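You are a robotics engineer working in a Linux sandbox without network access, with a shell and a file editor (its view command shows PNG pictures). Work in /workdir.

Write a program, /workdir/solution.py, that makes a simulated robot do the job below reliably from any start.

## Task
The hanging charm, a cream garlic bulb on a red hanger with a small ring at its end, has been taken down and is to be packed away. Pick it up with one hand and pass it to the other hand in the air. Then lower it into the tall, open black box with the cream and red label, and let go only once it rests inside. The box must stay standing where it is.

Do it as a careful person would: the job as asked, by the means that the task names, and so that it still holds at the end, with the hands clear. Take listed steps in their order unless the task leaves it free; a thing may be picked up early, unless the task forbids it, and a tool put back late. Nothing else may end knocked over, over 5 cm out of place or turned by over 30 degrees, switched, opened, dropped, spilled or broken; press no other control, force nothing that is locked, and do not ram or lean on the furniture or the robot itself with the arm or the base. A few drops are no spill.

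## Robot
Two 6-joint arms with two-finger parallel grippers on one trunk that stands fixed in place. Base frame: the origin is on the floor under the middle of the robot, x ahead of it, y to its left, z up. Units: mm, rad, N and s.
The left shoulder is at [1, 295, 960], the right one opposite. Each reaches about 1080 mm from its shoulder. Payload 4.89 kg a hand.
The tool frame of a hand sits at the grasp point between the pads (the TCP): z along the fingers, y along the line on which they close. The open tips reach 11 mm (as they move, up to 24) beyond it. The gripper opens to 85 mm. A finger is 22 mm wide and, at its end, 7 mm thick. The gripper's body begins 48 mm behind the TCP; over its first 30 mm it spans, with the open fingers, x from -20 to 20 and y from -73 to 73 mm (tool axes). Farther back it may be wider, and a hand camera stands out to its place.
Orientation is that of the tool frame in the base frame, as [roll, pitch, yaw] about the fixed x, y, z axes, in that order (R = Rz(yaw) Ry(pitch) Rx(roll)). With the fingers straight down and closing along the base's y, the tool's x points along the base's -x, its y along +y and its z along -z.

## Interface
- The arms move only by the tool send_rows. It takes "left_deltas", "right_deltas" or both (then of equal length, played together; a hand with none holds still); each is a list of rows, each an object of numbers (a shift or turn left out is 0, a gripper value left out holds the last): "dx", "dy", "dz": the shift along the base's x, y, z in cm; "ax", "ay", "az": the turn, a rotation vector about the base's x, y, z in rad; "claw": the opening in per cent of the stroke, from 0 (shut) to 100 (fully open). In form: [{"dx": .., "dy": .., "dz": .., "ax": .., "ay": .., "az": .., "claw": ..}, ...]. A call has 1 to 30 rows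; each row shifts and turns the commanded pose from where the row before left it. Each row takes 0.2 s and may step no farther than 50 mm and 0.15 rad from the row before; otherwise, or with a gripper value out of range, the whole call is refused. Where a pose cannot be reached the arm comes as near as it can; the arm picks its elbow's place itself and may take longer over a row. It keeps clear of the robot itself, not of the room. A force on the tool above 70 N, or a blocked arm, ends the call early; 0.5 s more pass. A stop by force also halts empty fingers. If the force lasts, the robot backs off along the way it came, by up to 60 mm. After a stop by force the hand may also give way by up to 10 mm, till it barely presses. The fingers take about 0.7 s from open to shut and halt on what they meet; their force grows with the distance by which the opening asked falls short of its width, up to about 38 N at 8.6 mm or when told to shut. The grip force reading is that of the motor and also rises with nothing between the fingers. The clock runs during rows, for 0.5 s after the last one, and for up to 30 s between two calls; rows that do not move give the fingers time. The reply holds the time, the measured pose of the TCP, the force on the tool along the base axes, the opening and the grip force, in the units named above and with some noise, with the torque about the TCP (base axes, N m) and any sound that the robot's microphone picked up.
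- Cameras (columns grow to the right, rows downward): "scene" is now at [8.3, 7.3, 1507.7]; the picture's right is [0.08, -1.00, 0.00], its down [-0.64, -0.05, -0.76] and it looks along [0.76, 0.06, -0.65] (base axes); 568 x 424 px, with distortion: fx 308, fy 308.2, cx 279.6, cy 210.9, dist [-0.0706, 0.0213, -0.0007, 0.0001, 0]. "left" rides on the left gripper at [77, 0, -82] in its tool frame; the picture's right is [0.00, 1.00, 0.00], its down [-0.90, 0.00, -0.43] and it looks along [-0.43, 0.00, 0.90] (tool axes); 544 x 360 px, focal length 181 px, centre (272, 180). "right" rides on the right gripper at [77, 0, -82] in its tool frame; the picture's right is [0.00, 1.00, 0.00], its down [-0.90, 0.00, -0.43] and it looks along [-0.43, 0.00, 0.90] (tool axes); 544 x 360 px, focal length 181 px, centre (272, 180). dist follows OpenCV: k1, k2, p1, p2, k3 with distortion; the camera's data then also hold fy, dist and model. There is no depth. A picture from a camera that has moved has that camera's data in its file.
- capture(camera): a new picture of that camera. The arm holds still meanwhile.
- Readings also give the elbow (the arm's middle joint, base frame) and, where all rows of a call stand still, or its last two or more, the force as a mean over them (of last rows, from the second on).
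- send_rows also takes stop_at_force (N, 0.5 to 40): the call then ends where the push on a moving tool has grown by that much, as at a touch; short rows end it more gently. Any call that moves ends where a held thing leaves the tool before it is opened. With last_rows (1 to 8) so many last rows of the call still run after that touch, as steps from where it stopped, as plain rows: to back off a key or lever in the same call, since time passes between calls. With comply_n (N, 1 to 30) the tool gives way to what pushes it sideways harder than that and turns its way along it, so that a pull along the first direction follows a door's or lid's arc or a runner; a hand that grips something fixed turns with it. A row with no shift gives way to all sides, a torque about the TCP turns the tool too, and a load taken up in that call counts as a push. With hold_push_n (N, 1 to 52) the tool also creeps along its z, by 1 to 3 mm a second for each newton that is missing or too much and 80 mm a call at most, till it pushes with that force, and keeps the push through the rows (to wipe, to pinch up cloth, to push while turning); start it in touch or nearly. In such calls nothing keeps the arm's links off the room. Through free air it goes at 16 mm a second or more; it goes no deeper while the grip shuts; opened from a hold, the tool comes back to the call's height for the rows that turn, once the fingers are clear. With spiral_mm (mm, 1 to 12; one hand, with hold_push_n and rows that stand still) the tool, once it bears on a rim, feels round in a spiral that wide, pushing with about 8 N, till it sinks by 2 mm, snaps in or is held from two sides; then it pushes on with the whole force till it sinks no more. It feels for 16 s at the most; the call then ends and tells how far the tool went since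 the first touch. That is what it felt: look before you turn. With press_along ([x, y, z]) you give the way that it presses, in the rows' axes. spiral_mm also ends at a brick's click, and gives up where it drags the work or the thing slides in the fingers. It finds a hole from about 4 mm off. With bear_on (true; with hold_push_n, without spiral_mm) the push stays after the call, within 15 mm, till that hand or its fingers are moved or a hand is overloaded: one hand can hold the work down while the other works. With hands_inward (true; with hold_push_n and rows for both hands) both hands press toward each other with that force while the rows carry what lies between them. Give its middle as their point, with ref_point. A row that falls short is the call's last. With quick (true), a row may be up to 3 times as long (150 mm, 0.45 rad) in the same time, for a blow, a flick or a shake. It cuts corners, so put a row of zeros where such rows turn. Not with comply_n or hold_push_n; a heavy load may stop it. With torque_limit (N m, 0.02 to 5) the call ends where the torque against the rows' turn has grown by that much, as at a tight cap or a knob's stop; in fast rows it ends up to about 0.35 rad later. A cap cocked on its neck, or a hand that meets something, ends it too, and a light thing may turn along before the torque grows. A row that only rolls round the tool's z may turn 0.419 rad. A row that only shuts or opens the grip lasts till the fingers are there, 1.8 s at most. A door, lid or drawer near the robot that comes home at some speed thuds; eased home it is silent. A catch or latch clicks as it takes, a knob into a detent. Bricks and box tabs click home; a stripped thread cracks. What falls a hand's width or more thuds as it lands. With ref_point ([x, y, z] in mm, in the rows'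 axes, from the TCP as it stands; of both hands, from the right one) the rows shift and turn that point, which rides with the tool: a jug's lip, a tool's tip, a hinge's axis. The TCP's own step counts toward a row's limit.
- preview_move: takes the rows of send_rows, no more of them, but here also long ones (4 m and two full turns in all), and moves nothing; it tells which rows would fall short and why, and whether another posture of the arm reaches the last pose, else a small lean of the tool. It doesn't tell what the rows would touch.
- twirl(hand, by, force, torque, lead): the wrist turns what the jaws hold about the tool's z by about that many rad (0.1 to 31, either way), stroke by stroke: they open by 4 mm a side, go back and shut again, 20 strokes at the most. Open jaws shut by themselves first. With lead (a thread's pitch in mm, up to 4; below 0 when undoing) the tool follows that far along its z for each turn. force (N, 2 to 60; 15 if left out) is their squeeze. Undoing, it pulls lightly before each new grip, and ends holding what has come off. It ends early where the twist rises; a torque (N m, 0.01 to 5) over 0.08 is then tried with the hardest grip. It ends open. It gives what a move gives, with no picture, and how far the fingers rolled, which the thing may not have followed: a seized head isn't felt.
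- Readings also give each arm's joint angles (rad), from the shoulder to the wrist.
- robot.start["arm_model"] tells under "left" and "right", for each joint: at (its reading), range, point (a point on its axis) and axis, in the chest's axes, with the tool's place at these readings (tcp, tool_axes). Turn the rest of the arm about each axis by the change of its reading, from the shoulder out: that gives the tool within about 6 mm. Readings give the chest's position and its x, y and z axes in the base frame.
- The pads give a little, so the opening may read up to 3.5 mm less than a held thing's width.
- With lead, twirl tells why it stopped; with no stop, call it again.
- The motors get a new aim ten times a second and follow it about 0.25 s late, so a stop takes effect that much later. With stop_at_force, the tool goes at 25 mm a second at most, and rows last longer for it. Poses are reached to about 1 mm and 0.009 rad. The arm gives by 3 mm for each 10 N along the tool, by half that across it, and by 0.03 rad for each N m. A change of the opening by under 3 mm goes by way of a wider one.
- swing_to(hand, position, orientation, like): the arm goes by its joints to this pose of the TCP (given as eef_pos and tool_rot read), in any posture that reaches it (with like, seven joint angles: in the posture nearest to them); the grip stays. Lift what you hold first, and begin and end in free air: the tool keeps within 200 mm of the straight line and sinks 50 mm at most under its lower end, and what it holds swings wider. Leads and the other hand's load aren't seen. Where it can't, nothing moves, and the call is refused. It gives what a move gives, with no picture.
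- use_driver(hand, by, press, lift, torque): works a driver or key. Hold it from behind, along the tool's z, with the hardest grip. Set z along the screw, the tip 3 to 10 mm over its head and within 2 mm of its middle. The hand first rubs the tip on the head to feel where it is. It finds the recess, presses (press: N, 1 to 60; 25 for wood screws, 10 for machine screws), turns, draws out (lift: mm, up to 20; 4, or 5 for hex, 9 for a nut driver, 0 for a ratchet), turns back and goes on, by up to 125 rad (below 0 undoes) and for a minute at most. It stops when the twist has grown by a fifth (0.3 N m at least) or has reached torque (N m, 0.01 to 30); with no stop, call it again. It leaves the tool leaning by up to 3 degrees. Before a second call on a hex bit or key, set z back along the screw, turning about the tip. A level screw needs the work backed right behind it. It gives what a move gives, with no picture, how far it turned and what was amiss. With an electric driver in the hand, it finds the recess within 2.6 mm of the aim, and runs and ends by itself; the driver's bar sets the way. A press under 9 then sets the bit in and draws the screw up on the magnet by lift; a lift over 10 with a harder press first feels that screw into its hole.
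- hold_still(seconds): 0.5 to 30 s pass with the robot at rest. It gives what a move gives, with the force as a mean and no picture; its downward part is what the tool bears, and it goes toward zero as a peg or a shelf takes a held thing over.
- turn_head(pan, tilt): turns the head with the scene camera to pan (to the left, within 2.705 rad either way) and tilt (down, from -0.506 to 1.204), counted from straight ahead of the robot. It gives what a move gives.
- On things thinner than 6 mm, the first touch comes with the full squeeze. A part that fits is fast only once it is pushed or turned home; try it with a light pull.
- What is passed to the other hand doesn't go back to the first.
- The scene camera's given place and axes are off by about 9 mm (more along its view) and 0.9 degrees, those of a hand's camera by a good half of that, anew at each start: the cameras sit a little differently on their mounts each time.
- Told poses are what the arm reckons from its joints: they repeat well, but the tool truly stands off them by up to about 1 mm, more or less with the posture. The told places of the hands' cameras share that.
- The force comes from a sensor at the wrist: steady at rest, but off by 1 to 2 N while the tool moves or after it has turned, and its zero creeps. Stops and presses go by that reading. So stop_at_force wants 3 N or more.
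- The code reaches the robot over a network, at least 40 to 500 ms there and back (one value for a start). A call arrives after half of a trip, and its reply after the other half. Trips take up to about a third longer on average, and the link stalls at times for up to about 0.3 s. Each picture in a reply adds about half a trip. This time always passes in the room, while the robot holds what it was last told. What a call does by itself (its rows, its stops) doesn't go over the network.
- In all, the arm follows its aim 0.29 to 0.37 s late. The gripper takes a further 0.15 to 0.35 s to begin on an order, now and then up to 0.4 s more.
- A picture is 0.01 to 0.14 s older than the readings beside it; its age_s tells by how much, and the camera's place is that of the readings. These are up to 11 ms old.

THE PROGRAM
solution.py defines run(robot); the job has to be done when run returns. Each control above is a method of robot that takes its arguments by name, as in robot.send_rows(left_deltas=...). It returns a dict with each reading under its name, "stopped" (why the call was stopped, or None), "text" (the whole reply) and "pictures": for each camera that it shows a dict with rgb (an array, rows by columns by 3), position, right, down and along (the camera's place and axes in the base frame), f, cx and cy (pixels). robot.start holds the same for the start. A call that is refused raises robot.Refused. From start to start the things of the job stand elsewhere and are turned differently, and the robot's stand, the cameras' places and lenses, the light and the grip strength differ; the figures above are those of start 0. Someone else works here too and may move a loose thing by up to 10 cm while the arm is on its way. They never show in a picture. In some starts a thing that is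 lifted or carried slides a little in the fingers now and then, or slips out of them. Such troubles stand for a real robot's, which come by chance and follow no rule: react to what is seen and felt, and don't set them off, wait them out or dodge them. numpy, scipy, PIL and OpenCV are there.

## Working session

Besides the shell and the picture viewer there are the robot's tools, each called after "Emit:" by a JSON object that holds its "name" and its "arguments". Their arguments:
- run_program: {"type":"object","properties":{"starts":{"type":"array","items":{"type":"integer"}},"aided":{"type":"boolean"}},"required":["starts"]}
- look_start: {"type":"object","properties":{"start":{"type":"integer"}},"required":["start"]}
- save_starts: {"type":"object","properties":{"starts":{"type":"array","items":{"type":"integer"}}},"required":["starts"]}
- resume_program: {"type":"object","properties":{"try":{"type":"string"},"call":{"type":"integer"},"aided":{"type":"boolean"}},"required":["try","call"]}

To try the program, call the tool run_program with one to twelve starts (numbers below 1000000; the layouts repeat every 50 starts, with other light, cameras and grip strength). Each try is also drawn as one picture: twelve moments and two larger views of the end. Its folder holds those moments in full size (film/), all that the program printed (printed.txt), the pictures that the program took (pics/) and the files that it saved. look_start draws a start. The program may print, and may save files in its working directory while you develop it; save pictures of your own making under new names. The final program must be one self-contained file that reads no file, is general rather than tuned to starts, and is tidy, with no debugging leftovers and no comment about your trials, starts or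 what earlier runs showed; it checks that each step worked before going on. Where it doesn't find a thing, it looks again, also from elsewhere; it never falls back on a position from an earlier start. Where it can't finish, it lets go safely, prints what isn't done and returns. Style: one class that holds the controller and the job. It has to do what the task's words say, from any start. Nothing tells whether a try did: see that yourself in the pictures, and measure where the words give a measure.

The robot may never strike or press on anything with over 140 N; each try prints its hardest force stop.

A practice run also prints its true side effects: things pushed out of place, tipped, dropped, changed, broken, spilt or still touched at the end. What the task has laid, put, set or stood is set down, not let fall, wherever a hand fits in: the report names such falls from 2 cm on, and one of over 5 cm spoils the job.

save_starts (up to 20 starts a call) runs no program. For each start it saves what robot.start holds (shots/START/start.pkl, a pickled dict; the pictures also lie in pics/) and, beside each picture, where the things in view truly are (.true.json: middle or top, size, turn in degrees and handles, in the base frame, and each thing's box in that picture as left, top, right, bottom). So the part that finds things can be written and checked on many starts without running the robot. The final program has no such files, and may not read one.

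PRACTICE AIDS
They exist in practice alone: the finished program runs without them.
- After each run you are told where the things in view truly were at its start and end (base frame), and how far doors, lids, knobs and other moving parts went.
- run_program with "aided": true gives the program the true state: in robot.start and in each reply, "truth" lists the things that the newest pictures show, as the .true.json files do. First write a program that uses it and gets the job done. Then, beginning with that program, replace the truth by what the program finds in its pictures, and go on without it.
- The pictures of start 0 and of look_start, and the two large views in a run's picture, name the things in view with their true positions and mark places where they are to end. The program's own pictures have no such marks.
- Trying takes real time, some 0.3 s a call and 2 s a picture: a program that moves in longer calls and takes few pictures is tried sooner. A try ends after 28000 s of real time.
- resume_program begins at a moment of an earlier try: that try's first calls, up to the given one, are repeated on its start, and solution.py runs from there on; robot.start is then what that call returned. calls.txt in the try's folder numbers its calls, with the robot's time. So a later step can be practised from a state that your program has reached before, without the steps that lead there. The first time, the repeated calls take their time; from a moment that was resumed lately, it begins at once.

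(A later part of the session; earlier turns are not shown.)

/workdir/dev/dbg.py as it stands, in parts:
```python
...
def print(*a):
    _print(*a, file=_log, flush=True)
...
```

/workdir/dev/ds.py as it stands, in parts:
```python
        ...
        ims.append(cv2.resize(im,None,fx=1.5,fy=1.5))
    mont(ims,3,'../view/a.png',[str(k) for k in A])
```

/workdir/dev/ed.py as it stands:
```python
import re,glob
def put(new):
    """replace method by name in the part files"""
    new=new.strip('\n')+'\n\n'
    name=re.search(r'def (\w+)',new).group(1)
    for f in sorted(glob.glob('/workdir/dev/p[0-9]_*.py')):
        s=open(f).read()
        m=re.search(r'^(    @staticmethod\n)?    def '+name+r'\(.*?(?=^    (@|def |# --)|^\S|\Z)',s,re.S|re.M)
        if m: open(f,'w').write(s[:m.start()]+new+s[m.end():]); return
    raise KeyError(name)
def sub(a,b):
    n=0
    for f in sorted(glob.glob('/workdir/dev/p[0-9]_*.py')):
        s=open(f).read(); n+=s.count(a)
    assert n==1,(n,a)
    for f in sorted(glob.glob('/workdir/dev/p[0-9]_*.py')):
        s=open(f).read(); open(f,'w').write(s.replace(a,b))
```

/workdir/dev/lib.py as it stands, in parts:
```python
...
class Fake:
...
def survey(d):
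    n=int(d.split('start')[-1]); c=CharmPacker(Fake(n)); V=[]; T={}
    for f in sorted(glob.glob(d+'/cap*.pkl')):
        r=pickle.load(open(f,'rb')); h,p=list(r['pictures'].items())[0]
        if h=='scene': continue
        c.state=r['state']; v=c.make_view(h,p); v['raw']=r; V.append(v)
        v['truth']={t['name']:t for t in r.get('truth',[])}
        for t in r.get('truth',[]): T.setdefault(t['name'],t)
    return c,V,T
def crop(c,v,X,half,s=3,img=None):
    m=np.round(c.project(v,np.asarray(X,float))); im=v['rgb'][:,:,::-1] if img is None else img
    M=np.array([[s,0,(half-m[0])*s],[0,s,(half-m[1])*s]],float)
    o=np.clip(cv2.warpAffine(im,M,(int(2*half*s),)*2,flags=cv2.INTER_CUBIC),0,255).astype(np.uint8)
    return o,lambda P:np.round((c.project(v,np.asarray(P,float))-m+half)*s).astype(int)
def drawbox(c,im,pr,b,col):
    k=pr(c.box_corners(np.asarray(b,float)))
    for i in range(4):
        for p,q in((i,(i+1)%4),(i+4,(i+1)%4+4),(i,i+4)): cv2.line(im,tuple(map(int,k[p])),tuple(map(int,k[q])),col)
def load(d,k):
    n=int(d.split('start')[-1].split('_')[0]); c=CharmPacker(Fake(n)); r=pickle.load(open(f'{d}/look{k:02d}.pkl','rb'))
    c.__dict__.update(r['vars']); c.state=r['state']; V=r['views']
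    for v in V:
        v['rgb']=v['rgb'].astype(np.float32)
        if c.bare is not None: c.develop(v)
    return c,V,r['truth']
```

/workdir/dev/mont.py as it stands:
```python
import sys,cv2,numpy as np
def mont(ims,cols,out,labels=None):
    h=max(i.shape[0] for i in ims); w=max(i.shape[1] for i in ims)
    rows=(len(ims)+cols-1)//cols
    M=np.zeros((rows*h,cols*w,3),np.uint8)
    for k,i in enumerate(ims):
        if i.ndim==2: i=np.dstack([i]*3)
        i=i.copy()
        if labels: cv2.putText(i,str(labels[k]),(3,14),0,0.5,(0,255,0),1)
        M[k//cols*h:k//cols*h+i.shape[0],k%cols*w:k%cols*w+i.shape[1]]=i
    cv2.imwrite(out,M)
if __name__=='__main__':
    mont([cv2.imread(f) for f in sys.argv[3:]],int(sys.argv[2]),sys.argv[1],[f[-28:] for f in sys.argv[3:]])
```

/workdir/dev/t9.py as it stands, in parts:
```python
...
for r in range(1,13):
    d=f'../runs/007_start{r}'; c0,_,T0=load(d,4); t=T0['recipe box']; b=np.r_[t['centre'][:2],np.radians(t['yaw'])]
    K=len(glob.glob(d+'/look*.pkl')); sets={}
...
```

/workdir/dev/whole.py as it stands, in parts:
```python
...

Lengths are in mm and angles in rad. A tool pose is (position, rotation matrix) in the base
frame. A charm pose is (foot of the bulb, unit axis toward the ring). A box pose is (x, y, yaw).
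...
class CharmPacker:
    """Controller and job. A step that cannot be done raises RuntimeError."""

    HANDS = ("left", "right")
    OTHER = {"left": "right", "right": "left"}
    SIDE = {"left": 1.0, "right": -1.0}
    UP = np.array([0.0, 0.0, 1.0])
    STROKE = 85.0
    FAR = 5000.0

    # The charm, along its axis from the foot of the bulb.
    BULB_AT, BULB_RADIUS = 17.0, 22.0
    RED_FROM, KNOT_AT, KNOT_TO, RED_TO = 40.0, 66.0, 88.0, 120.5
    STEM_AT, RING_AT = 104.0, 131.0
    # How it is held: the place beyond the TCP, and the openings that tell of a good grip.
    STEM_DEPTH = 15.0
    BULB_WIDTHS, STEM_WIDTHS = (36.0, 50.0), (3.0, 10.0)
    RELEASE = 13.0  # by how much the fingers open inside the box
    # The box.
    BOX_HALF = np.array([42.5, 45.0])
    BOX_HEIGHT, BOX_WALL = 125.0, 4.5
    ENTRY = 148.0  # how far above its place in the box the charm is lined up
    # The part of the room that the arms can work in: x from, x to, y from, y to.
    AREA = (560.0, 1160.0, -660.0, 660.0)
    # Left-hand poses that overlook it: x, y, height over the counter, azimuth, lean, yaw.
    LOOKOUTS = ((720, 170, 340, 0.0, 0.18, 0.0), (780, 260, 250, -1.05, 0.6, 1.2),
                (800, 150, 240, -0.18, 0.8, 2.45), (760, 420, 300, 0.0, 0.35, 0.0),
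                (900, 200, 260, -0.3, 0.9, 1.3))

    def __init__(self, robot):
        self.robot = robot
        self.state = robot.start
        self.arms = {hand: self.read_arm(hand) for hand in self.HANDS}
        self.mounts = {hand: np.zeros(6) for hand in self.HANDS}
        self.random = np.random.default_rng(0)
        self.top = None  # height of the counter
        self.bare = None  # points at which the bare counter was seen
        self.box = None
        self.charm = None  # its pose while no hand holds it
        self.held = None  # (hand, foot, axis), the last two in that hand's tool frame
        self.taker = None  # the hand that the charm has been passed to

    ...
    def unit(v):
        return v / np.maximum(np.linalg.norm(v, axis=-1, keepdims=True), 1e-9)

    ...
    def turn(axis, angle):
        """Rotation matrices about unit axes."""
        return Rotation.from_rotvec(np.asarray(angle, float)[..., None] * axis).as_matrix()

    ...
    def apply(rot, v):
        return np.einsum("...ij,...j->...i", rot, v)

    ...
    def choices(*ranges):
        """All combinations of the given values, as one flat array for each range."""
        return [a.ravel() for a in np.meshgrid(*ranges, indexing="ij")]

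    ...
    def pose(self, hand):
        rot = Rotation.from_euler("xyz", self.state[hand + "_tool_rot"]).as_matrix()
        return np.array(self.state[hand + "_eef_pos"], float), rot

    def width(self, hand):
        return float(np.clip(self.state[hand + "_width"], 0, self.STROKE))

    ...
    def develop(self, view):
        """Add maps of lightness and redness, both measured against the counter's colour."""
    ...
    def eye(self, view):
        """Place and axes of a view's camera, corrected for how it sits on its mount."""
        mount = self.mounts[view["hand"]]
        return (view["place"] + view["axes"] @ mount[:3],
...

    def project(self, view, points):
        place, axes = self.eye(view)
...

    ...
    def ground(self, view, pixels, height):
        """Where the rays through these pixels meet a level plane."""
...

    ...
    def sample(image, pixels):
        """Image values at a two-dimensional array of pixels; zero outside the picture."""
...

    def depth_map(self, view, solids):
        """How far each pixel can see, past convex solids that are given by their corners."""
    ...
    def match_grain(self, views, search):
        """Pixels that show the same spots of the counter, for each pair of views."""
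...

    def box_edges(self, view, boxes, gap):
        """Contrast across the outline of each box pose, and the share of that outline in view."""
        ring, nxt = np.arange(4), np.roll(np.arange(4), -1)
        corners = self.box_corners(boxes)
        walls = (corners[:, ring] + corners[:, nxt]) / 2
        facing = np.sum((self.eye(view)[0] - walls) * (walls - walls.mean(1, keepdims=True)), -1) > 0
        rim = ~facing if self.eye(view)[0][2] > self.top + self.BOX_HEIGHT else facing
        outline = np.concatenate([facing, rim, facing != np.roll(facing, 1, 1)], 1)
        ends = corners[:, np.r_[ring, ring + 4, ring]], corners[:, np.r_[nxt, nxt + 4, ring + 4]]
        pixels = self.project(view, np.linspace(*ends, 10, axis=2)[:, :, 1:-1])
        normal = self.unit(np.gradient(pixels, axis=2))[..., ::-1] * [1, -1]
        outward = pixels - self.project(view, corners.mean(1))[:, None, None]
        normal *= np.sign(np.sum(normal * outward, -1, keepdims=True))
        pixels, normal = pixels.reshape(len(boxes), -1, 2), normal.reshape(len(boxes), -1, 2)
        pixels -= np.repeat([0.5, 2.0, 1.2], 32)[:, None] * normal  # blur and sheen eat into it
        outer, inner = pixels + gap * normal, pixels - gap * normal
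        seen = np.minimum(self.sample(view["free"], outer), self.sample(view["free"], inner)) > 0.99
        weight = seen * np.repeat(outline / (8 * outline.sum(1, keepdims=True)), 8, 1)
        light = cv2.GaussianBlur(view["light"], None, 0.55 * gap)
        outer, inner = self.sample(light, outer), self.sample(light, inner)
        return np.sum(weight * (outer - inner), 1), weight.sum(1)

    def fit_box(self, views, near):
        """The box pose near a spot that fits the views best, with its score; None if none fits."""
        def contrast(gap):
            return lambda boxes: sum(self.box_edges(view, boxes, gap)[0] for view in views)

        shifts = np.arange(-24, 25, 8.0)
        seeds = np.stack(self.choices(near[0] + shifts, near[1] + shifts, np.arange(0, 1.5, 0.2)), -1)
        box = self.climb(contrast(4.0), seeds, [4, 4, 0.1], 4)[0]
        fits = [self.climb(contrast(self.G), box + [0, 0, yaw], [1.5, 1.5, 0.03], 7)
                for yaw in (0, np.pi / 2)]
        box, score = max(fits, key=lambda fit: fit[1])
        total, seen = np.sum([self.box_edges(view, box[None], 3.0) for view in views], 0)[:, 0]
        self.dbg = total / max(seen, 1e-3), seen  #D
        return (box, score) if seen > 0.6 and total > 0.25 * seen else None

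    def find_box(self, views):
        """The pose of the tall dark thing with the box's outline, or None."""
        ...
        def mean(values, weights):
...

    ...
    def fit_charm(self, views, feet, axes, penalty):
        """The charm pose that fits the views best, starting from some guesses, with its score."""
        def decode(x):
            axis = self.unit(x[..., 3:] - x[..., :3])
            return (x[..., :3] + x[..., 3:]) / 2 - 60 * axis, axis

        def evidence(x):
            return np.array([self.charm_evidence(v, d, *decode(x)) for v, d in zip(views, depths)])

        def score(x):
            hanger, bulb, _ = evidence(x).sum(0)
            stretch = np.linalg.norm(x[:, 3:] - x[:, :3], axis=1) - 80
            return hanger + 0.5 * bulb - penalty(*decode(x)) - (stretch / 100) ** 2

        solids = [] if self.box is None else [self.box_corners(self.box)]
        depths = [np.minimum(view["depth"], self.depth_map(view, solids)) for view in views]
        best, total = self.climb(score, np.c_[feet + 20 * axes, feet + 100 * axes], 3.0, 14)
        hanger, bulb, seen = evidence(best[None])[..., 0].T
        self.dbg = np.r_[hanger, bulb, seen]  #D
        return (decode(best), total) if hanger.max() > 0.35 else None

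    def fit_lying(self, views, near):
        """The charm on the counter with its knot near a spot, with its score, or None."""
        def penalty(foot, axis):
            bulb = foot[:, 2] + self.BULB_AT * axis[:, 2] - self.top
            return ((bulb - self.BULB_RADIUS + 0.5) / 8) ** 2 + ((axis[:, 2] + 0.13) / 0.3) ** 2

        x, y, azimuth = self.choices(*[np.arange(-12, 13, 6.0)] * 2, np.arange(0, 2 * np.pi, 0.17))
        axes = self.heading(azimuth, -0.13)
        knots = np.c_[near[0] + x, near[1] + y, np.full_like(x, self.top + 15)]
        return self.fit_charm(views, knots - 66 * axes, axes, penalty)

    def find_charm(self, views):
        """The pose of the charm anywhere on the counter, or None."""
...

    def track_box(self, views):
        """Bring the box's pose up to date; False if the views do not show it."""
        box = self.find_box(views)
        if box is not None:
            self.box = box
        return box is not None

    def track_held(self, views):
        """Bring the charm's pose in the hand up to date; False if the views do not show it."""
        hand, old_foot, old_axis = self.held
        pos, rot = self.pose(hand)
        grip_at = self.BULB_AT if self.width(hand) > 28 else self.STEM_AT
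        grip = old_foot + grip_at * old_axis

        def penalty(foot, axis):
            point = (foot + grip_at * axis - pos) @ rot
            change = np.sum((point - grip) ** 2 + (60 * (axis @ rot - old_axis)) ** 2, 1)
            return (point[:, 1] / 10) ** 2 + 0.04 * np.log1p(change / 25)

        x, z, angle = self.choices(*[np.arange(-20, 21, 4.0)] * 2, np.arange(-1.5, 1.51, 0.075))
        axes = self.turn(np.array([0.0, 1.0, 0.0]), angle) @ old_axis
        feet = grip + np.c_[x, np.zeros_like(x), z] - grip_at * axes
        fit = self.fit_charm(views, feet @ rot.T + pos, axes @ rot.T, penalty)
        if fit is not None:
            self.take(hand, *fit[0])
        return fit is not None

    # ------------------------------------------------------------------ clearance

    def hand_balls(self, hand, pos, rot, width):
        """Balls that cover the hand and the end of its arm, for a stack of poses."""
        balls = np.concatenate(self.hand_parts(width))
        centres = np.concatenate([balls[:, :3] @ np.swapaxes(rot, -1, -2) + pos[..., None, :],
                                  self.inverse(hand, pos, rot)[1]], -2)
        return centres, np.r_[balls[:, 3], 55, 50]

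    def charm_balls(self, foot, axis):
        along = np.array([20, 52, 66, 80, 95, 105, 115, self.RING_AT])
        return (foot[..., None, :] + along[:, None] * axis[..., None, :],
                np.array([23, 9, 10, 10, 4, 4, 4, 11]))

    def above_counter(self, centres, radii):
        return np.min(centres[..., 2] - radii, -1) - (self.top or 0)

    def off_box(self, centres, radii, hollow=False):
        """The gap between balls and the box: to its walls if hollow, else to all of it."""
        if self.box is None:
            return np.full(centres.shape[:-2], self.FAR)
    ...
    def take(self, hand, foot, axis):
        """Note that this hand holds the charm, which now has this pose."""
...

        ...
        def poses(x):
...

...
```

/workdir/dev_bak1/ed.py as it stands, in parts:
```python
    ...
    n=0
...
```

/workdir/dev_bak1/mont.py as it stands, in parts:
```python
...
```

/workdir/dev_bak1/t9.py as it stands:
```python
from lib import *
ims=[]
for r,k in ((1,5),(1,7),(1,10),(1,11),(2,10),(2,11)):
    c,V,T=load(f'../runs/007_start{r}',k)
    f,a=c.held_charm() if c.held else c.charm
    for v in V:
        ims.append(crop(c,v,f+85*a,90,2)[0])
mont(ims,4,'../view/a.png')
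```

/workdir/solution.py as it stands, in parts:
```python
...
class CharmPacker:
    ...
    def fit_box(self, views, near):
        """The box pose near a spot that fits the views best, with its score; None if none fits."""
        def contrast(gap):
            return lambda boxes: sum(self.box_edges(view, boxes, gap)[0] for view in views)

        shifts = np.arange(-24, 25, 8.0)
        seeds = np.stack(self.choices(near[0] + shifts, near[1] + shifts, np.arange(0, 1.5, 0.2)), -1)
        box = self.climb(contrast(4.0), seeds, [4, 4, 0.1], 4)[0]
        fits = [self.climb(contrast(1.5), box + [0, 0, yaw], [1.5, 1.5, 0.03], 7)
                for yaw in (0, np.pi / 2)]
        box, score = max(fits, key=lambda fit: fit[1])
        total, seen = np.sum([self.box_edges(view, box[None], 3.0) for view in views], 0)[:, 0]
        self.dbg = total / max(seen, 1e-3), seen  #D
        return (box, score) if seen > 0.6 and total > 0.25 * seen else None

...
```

```bash
cd /workdir/dev && python3 - <<'E'
from lib import *
for n in range(20):
    s=Fake(n).start
    print(n,[{k:v for k,v in s['pictures'][h].items() if k not in('rgb','position','right','down','along')} for h in('left','right')])
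c0,_,T0=load('../runs/007_start7',4); V=[]
for k in (1,2,3): V+=load('../runs/007_start7',k)[1]
for v in V: c0.develop(v)
for a,p,b,q in c0.match_grain(V,8):
    g=c0.ground(a,p,c0.top); d=g-c0.ground(b,q,c0.top); i=[id(v) for v in V]
    print(i.index(id(a)),i.index(id(b)),len(p),g.mean(0),np.median(d,0),np.percentile(np.linalg.norm(d,axis=1),[50,90]))
t=T0['recipe box']; b=np.r_[t['centre'][:2],np.radians(t['yaw'])]; ims=[]; c0.G=1.5; f=c0.fit_box(V,b)[0]
for v in (V[0],V[1],V[3],V[5]):
  for img in (None,np.dstack([v['light']*300]*3)*np.dstack([v['free'],1+0*v['free'],1+0*v['free']])):
    im,pr=crop(c0,v,t['centre'],65,3,img); im=np.ascontiguousarray((255*(im/255)**0.7).astype(np.uint8))
    drawbox(c0,im,pr,b,(0,255,0)) if img is None else drawbox(c0,im,pr,f,(0,0,255)); ims.append(im)
mont(ims,4,'../view/a.png')
E
```

```text
0 [{'f': 180.7, 'cx': 272.0, 'cy': 180.0, 'age_s': 0.121}, {'f': 180.7, 'cx': 272.0, 'cy': 180.0, 'age_s': 0.106}]
1 [{'f': 180.7, 'cx': 272.0, 'cy': 180.0, 'age_s': 0.031}, {'f': 180.7, 'cx': 272.0, 'cy': 180.0, 'age_s': 0.036}]
2 [{'f': 180.7, 'cx': 272.0, 'cy': 180.0, 'age_s': 0.023}, {'f': 180.7, 'cx': 272.0, 'cy': 180.0, 'age_s': 0.036}]
3 [{'f': 180.7, 'cx': 272.0, 'cy': 180.0, 'age_s': 0.026}, {'f': 180.7, 'cx': 272.0, 'cy': 180.0, 'age_s': 0.029}]
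4 [{'f': 180.7, 'cx': 272.0, 'cy': 180.0, 'age_s': 0.049}, {'f': 180.7, 'cx': 272.0, 'cy': 180.0, 'age_s': 0.026}]
5 [{'f': 180.7, 'cx': 272.0, 'cy': 180.0, 'age_s': 0.105}, {'f': 180.7, 'cx': 272.0, 'cy': 180.0, 'age_s': 0.089}]
6 [{'f': 180.7, 'cx': 272.0, 'cy': 180.0, 'age_s': 0.083}, {'f': 180.7, 'cx': 272.0, 'cy': 180.0, 'age_s': 0.094}]
7 [{'f': 180.7, 'cx': 272.0, 'cy': 180.0, 'age_s': 0.043}, {'f': 180.7, 'cx': 272.0, 'cy': 180.0, 'age_s': 0.022}]
8 [{'f': 180.7, 'cx': 272.0, 'cy': 180.0, 'age_s': 0.07}, {'f': 180.7, 'cx': 272.0, 'cy': 180.0, 'age_s': 0.071}]
9 [{'f': 180.7, 'cx': 272.0, 'cy': 180.0, 'age_s': 0.113}, {'f': 180.7, 'cx': 272.0, 'cy': 180.0, 'age_s': 0.123}]
10 [{'f': 180.7, 'cx': 272.0, 'cy': 180.0, 'age_s': 0.106}, {'f': 180.7, 'cx': 272.0, 'cy': 180.0, 'age_s': 0.119}]
11 [{'f': 180.7, 'cx': 272.0, 'cy': 180.0, 'age_s': 0.036}, {'f': 180.7, 'cx': 272.0, 'cy': 180.0, 'age_s': 0.039}]
12 [{'f': 180.7, 'cx': 272.0, 'cy': 180.0, 'age_s': 0.022}, {'f': 180.7, 'cx': 272.0, 'cy': 180.0, 'age_s': 0.036}]
13 [{'f': 180.7, 'cx': 272.0, 'cy': 180.0, 'age_s': 0.037}, {'f': 180.7, 'cx': 272.0, 'cy': 180.0, 'age_s': 0.03}]
14 [{'f': 180.7, 'cx': 272.0, 'cy': 180.0, 'age_s': 0.044}, {'f': 180.7, 'cx': 272.0, 'cy': 180.0, 'age_s': 0.035}]
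15 [{'f': 180.7, 'cx': 272.0, 'cy': 180.0, 'age_s': 0.042}, {'f': 180.7, 'cx': 272.0, 'cy': 180.0, 'age_s': 0.026}]
16 [{'f': 180.7, 'cx': 272.0, 'cy': 180.0, 'age_s': 0.093}, {'f': 180.7, 'cx': 272.0, 'cy': 180.0, 'age_s': 0.085}]
17 [{'f': 180.7, 'cx': 272.0, 'cy': 180.0, 'age_s': 0.016}, {'f': 180.7, 'cx': 272.0, 'cy': 180.0, 'age_s': 0.046}]
18 [{'f': 180.7, 'cx': 272.0, 'cy': 180.0, 'age_s': 0.029}, {'f': 180.7, 'cx': 272.0, 'cy': 180.0, 'age_s': 0.025}]
19 [{'f': 180.7, 'cx': 272.0, 'cy': 180.0, 'age_s': 0.034}, {'f': 180.7, 'cx': 272.0, 'cy': 180.0, 'age_s': 0.045}]
0 1 100 [918.8    5.24 939.61] [ 0.63 -0.04  0.  ] [0.91 1.19]
0 2 91 [927.86  23.96 939.61] [ 0.29 -0.05  0.  ] [0.44 0.7 ]
0 3 88 [945.08 -39.41 939.61] [ 0.24 -0.09  0.  ] [0.45 0.82]
0 4 82 [951.61  43.85 939.61] [0.62 0.41 0.  ] [0.8 1.1]
0 5 89 [955.99 -99.91 939.61] [0.32 0.64 0.  ] [0.87 1.29]
1 2 99 [917.63  22.85 939.61] [-0.38  0.12  0.  ] [0.57 1.04]
1 3 92 [949.92 -27.5  939.61] [-0.49  0.09  0.  ] [0.59 1.31]
1 4 89 [923.2   32.61 939.61] [-0.13  0.52  0.  ] [0.76 1.4 ]
1 5 99 [957.62 -77.36 939.61] [-0.48  0.58  0.  ] [0.81 1.45]
2 3 86 [968.11  -9.6  939.61] [ 0.03 -0.02  0.  ] [0.23 0.54]
2 4 96 [959.77  42.64 939.61] [0.29 0.53 0.  ] [0.64 1.08]
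2 5 82 [947.23 -45.97 939.61] [0.06 0.62 0.  ] [0.7  1.27]
3 4 84 [965.09  13.65 939.61] [0.2  0.45 0.  ] [0.66 1.14]
3 5 106 [968.48 -57.94 939.61] [0.08 0.55 0.  ] [0.71 1.38]
4 5 76 [962.38 -19.24 939.61] [-0.05  0.21  0.  ] [0.44 1.09]
```

View /workdir/view/a.png

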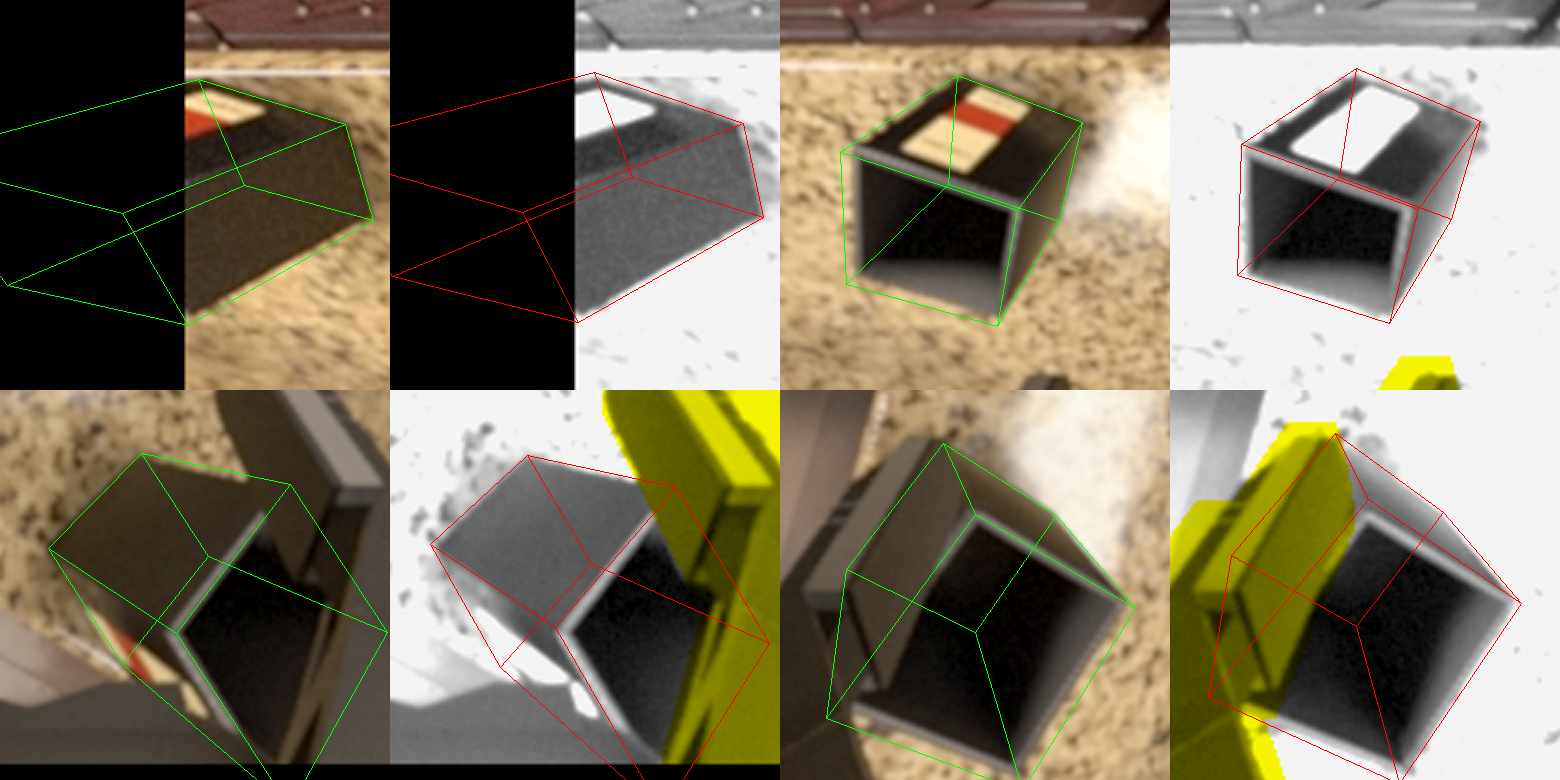

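```bash
cd /workdir/dev && cat > e1.py <<'E'
from ed import *
put('''
    def box_corners(self, box, inset=0.0):
        """The four lower corners, then the four upper ones; box may be a stack of poses."""
        signs = np.array([(1, 1), (-1, 1), (-1, -1), (1, -1)] * 2)
        local = np.c_[signs * (self.BOX_HALF - inset), self.top + np.repeat([0, self.BOX_HEIGHT], 4)]
        rot = self.turn(self.UP, box[..., 2])
        return self.apply(rot[..., None, :, :], local) + (box * [1, 1, 0])[..., None, :]
''')
put('''
    def box_edges(self, view, boxes, gap):
        """For box poses: contrast across foot, sides and mouth, and the share of these in view."""
        place, nxt = self.eye(view)[0], [1, 2, 3, 0]
        foot, rim = np.split(self.box_corners(boxes), 2, 1)
        mouth = self.box_corners(boxes, self.BOX_WALL)[:, 4:]
        walls = (foot + foot[:, nxt]) / 2
        facing = np.sum((place - walls) * (walls - walls.mean(1, keepdims=True)), -1) > 0
        shown = np.c_[facing, facing != np.roll(facing, 1, 1), place[2] > rim[..., 2] + 30]
        ends = np.concatenate([foot, foot, mouth], 1), np.concatenate([foot[:, nxt], rim, mouth[:, nxt]], 1)
        pixels = self.project(view, np.linspace(*ends, 10, axis=2)[:, :, 1:-1])
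        middles = np.stack([(foot + rim).mean(1) / 2] * 8 + [rim.mean(1)] * 4, 1)
        normal = self.unit(np.gradient(pixels, axis=2))[..., ::-1] * [1, -1]
        outward = pixels - self.project(view, middles)[:, :, None]
        normal *= np.sign(np.sum(normal * outward, -1, keepdims=True))
        outer, inner = ((pixels + (step - self.B) * normal).reshape(len(boxes), -1, 2) for step in (gap, -gap))
        seen = np.minimum(self.sample(view["free"], outer), self.sample(view["free"], inner)) > 0.99
        weight = seen * np.repeat(shown, 8, 1) / 64
        light = cv2.GaussianBlur(view["light"], None, 0.55 * gap)
        return np.sum(weight * (self.sample(light, outer) - self.sample(light, inner)), 1), weight.sum(1)
''')
E
python3 e1.py; sed -i '/^CharmPacker.G=/,$d' t9.py && cat >> t9.py <<'E'
CharmPacker.G=1.5; CharmPacker.B=.5
from scipy.optimize import minimize
def sc(x):
    C=CharmPacker; C.BOX_HALF=x[:2]; C.BOX_HEIGHT=x[2]; C.BOX_WALL=x[3]; C.B=x[4]
    return -sum(c.box_edges(v,b[None],1.5)[0][0] for c,b,sets in S for v in sets['all'])
x0=np.array([42.5,45,125,5,1]); r=minimize(sc,x0,method='Nelder-Mead',options=dict(initial_simplex=np.r_[[x0],x0-np.eye(5)],maxfev=150)); print(r.x); sc(r.x)
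for G in (1.5,2.5):
    CharmPacker.G=G
    for kind in ('survey','above','all'):
        E=[];Q=[]
        for c,b,sets in S:
            if kind in sets:
                f=c.fit_box(sets[kind],b); E.append(np.linalg.norm(f[0][:2]-b[:2]) if f else -1); Q.append(c.dbg)
        print(G,kind,np.round(E,1),np.min(Q,0))
E
python3 t9.py
```

```text
[ 41.8   44.29 125.1    3.27   0.27]
1.5 survey [2.5 0.6 1.1 0.2 1.7 1.7 5.5 1.1 0.6 2.1 0.4 0.7] [0.33 2.58]
1.5 above [ 0.7  2.6  0.4  3.5  1.1  3.2 -1.   1.   1.5  1. ] [0.22 0.91]
1.5 all [2.3 0.7 0.9 0.1 1.8 1.6 5.2 0.9 0.5 2.1 0.6 0.8] [0.31 2.58]
2.5 survey [2.6 0.9 1.4 0.2 1.6 1.7 4.7 0.9 0.8 2.2 0.8 0.8] [0.33 2.58]
2.5 above [ 2.3  3.2  0.8  2.9  0.1  9.4 -1.   1.   1.3  1. ] [0.22 0.92]
2.5 all [2.6 0.9 1.4 0.2 1.4 1.4 4.8 0.6 0.5 2.2 0.5 0.8] [0.31 2.58]
```

```bash
cd /workdir/dev && cat > t10.py <<'E'
from lib import *
for r in (7,1,5,10,4):
    c,_,T0=load(f'../runs/007_start{r}',4); V=[]
    for k in (1,2,3): V+=load(f'../runs/007_start{r}',k)[1]
    for v in V: c.develop(v); v['p0']=v['place']; v['a0']=v['axes']
    M=c.match_grain(V,8); t=T0['recipe box']; b=np.r_[t['centre'][:2],np.radians(t['yaw'])]
    c.G=1.5;c.B=.3;c.BOX_HALF=np.array([42,44.5]);c.BOX_WALL=3.5
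    x0=np.r_[c.mounts['left'],c.mounts['right'],c.top]
    for name,sf,sc,sp in (('base',1e-6,1e-6,1e-6),('f',3,1e-6,1e-6),('f+c',3,3,1e-6),('pose',1e-6,1e-6,.5)):
        spread=np.r_[np.tile([4.0, 4.0, 8.0, 0.007, 0.007, 0.007], 2),1e5,sf,sc,sc,sf,sc,sc,[sp]*18]
        def mis(x,raw=False):
            c.mounts,c.top={"left": x[:6], "right": x[6:12]}, x[12]
            for i,v in enumerate(V):
                k=13+3*(v['hand']=='right'); v['f']=180.7+x[k]; v['centre']=np.array([271.5,179.5])+x[k+1:k+3]; v['place']=v['p0']+x[19+3*i:22+3*i]
            g=np.concatenate([c.ground(a,p,c.top)-c.ground(b,q,c.top) for a,p,b,q in M])[:,:2]
            if raw: return np.median(np.linalg.norm(g,axis=1))
            g/=(1+np.sum(g**2,1,keepdims=True))**.25
            return np.r_[g.ravel(),x/spread]
        x=least_squares(mis,np.r_[x0,np.zeros(24)],x_scale=np.minimum(spread,8),max_nfev=20).x
        res=mis(x,True); f=c.fit_box(V,b)
        print(r,name,round(res,2),x[:3],x[6:9],x[12:19],'box',f[0][:2]-b[:2], x[19:] if name=='pose' else '')
E
python3 t10.py
```

```text
7 base 0.65 [ 1.52 -2.73 -0.44] [-2.4   0.45  7.18] [939.55   0.     0.     0.    -0.    -0.    -0.  ] box [-3.1   3.74] 
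7 f 0.61 [ 2.17 -2.74 -3.27] [-2.09  0.53  8.89] [939.56   1.28  -0.     0.    -0.8   -0.    -0.  ] box [-2.97  3.82] 
7 f+c 0.54 [ 1.56 -1.07 -1.16] [-2.77 -0.71  8.42] [939.54   0.19   0.07   1.12  -0.39  -0.18  -0.88] box [-3.27  4.16] 
7 pose 0.21 [ 1.82 -2.63 -0.14] [-2.42  0.24  6.6 ] [939.71   0.    -0.     0.    -0.    -0.    -0.  ] box [-1.13  2.48] [-1.07 -0.55 -0.37  1.14 -0.76  0.2  -0.93  0.49 -0.23  0.61  0.5   0.55 -0.19  0.05 -0.57  0.43  0.27  0.43]
1 base 0.33 [ 3.01 -1.28 -5.69] [ 5.76 -1.37 -9.21] [940.91   0.     0.     0.    -0.     0.    -0.  ] box [-1.   -2.39] 
1 f 0.31 [ 2.99 -1.28 -5.69] [ 5.94 -1.33 -8.31] [941.    -0.05   0.     0.    -0.44   0.    -0.  ] box [-0.91 -2.43] 
1 f+c 0.27 [ 3.09 -0.7  -4.56] [ 6.2  -1.85 -8.93] [940.96  -0.58   0.21   0.37  -0.13   0.2   -0.34] box [-0.61 -2.2 ] 
1 pose 0.16 [ 2.85 -1.13 -4.48] [ 5.89 -1.08 -7.96] [940.11   0.    -0.     0.    -0.    -0.    -0.  ] box [-0.25 -2.45] [-0.39 -0.21  0.21  0.11  0.08  0.32 -0.14 -0.22 -0.22  0.14  0.13  0.05  0.21  0.11 -0.21  0.08  0.12 -0.15]
5 base 0.31 [-2.76  1.95 -4.52] [ 0.85  5.96 12.44] [939.39   0.     0.     0.     0.    -0.    -0.  ] box [-1.22  0.97] 
5 f 0.3 [-2.54  1.86 -5.61] [ 0.78  5.95 12.33] [939.28   0.57   0.     0.     0.12  -0.    -0.  ] box [-1.21  0.95] 
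5 f+c 0.25 [-2.56  2.66 -4.66] [ 0.66  5.48 12.03] [939.22   0.08   0.15   0.68   0.33  -0.01  -0.32] box [-1.21  1.02] 
5 pose 0.16 [-2.6   1.8  -4.64] [ 0.87  5.97 12.  ] [939.54  -0.    -0.     0.     0.    -0.     0.  ] box [-1.    1.26] [-0.32 -0.28 -0.36  0.55 -0.27  0.08 -0.45  0.28  0.08  0.28  0.16  0.3  -0.18  0.06 -0.2   0.13  0.05  0.1 ]
10 base 0.33 [-5.55 -4.51 -2.24] [ 4.59 -2.83 -0.71] [941.17   0.     0.     0.     0.    -0.     0.  ] box [-0.15  2.05] 
10 f 0.32 [-5.25 -4.59 -3.23] [ 4.22 -2.89 -2.16] [940.88   0.62   0.     0.     0.85   0.    -0.  ] box [-0.16  2.32] 
10 f+c 0.3 [-5.12 -4.1  -2.69] [ 4.27 -2.91 -2.23] [940.72   0.4    0.12   0.35   0.94   0.05  -0.  ] box [-0.    1.91] 
10 pose 0.2 [-5.26 -4.93 -2.25] [ 4.48 -2.62 -0.59] [941.04   0.    -0.     0.     0.     0.     0.  ] box [-0.05  2.13] [ 0.1   0.13 -0.32  0.1   0.12 -0.27 -0.06 -0.06  0.2  -0.06 -0.18  0.33  0.16  0.03  0.21 -0.24 -0.04 -0.14]
4 base 0.63 [-4.52  0.57 -1.72] [ 0.27 -5.67  5.69] [941.12   0.    -0.     0.     0.    -0.    -0.  ] box [ 0.29 -0.31] 
4 f 0.6 [-4.08  0.38 -3.21] [ 0.2  -5.68  5.64] [940.87   0.83  -0.     0.     0.17  -0.    -0.  ] box [ 0.54 -0.62] 
4 f+c 0.49 [-4.95  1.58 -2.61] [ 0.02 -7.04  4.84] [941.23   0.23  -0.11   0.85   0.48   0.07  -0.97] box [0.16 0.05] 
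4 pose 0.3 [-4.62  0.25 -1.71] [ 0.53 -4.99  4.94] [941.63   0.    -0.     0.     0.     0.    -0.  ] box [-0.02 -0.14] [-1.03 -0.71 -0.31  0.98 -0.47  0.65 -0.98  0.58 -0.49  1.03  0.67  0.49 -0.34 -0.1  -0.41  0.33  0.03  0.08]
```

```bash
cd /workdir/dev && cat > e1.py <<'E'
from ed import *
sub("(step - self.B)","(step - 0.3)")
sub("contrast(self.G)","contrast(1.5)")
sub("""    BOX_HALF = np.array([42.5, 45.0])
    BOX_HEIGHT, BOX_WALL = 125.0, 4.5
    ENTRY = 148.0  # how far above its place in the box the charm is lined up
""","""    BOX_HALF = np.array([42.0, 44.5])
    BOX_HEIGHT, BOX_WALL = 125.0, 3.5
    HALFWAY = 55.0  # how far above the box's floor the charm pauses for a last look
""")
sub("""    # How it is held: the place beyond the TCP, and the openings that tell of a good grip.
    STEM_DEPTH = 15.0
    BULB_WIDTHS, STEM_WIDTHS = (36.0, 50.0), (3.0, 10.0)
    RELEASE = 13.0  # by how much the fingers open inside the box
""","""    # Where the pads pinch the stem (tool frame), and the openings that tell of a good grip.
    PINCH = np.array([2.5, 0.0, 15.0])
    BULB_WIDTHS, STEM_WIDTHS = (36.0, 50.0), (3.0, 11.0)
    RELEASE = 9.0  # by how much the fingers open inside the box
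""")
sub("""    UP = np.array([0.0, 0.0, 1.0])
""","""    _, ACROSS, UP = np.eye(3)
""")
sub("""        self.box = None
        self.charm""","""        self.box = None
        self.box_views = []  # views of the box where it stands now
        self.charm""")
sub("if hanger.max() > 0.35 else None","if seen.sum() > 0.35 and hanger @ seen > 0.3 * seen.sum() else None")
sub("seen > 0.6 and total > 0.25 * seen","seen > 0.7 and total > 0.2 * seen")
sub("knots - 66 * axes","knots - self.KNOT_AT * axes")
put('''
    def track_box(self, views):
        """Bring the box's pose up to date; False if the views do not show it."""
        box = self.find_box(views)
        if box is None:
            return False
        if self.box is None or np.linalg.norm(box[:2] - self.box[:2]) > 8:
            self.box_views = []
        self.box_views = self.box_views[-8:] + views
        self.box = (self.fit_box(self.box_views, box) or [box])[0]
        return True
''')
put('''
    def track_held(self, views):
        """Bring the charm's pose in the hand up to date; False if the views do not show it."""
        hand, old_foot, old_axis = self.held
        pos, rot = self.pose(hand)
        grip_at = (self.STEM_AT, self.KNOT_AT, self.BULB_AT)[np.digitize(self.width(hand), (13, 28))]
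        grip = old_foot + grip_at * old_axis

        def penalty(foot, axis):
            point = (foot + grip_at * axis - pos) @ rot
            off_pads = point - np.clip(point, [-14, 0, -14], [14, 0, 26])
            change = np.sum((point - grip) ** 2 + (60 * (axis @ rot - old_axis)) ** 2, 1)
            return np.sum(off_pads ** 2, 1) / 100 + 0.06 * np.log1p(change / 16)

        x, z, angle = self.choices(np.arange(-12, 13, 4.0), np.arange(-8, 25, 4.0), np.arange(0, 6.28, 0.075))
        axes = np.r_[[old_axis], self.turn(self.ACROSS, angle) @ old_axis]
        feet = np.r_[[grip], np.c_[x, np.zeros_like(x), z]] - grip_at * axes
        fit = self.fit_charm(views, feet @ rot.T + pos, axes @ rot.T, penalty)
        if fit is not None:
            self.take(hand, *fit[0])
        return fit is not None

    def track_lying(self, views):
        """Bring the lying charm's pose up to date, and tell how far it is from where it was."""
        foot, axis = self.charm
        fit = self.fit_lying(views, foot + self.KNOT_AT * axis)
        self.charm = fit[0] if fit else self.find_charm(views)
        if self.charm is None:
            return np.inf
        return max(np.linalg.norm(self.charm[0] - foot + s * (self.charm[1] - axis))
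                   for s in (self.BULB_AT, self.STEM_AT))

    def seen_in_box(self, views):
        """Whether the red hanger shows through the mouth of the box."""
        mouth, area = self.box_corners(self.box, 2 * self.BOX_WALL)[4:], 0
        for view in views:
            inside = (self.depth_map(view, [mouth]) < self.FAR) & (view["free"] > 0)
            pixel = np.linalg.norm(mouth.mean(0) - view["place"]) / view["f"]
            area = max(area, np.sum(cv2.blur(view["red"], (3, 3))[inside] > 0.4) * pixel ** 2)
        print("red in box", area)  #D
        return area > 30
''')
E
python3 e1.py; cat > t10.py <<'E'
from lib import *
for r in range(1,13):
    d=f'../runs/007_start{r}'; c,_,T0=load(d,4); V=[]
    for k in (1,2,3): V+=load(d,k)[1]
    for v in V: c.develop(v)
    c.seen_in_box(V); K=len(glob.glob(d+'/look*.pkl')); c2,V2,_=load(d,K)
    if not c2.held: c2.seen_in_box(V2)
    f=c.fit_charm; L=[]
    def g(*a):
        r=f(*a); h,b,s=c.dbg.reshape(3,-1); L.append(np.round([h@s/max(s.sum(),1e-3),b@s/max(s.sum(),1e-3),s.sum()],2)); return r
    c.fit_charm=g; P=c.find_charm(V); c.find_charm(V[:2]); print(r,P[0]+71*P[1]-T0['garlic charm']['centre'],*L)
    f2=c.fit_box; L=[]
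    def g2(*a):
        r=f2(*a); L.append(np.round(c.dbg,2)); return r
    c.fit_box=g2; c.find_box(V); c.find_box(V2); print('    ',*L)
E
python3 t10.py
```

```text
Traceback (most recent call last):
  File "/workdir/dev/t10.py", line 1, in <module>
    from lib import *
  File "/workdir/dev/lib.py", line 7, in <module>
    from whole import *
  File "/workdir/dev/whole.py", line 15, in <module>
    class CharmPacker:
  File "/workdir/dev/whole.py", line 716, in CharmPacker
    def stem_grip(self, foot, axis, roll, slant=0.52, depth=STEM_DEPTH):
                                                            ^^^^^^^^^^
NameError: name 'STEM_DEPTH' is not defined. Did you mean: 'STEM_WIDTHS'?
```

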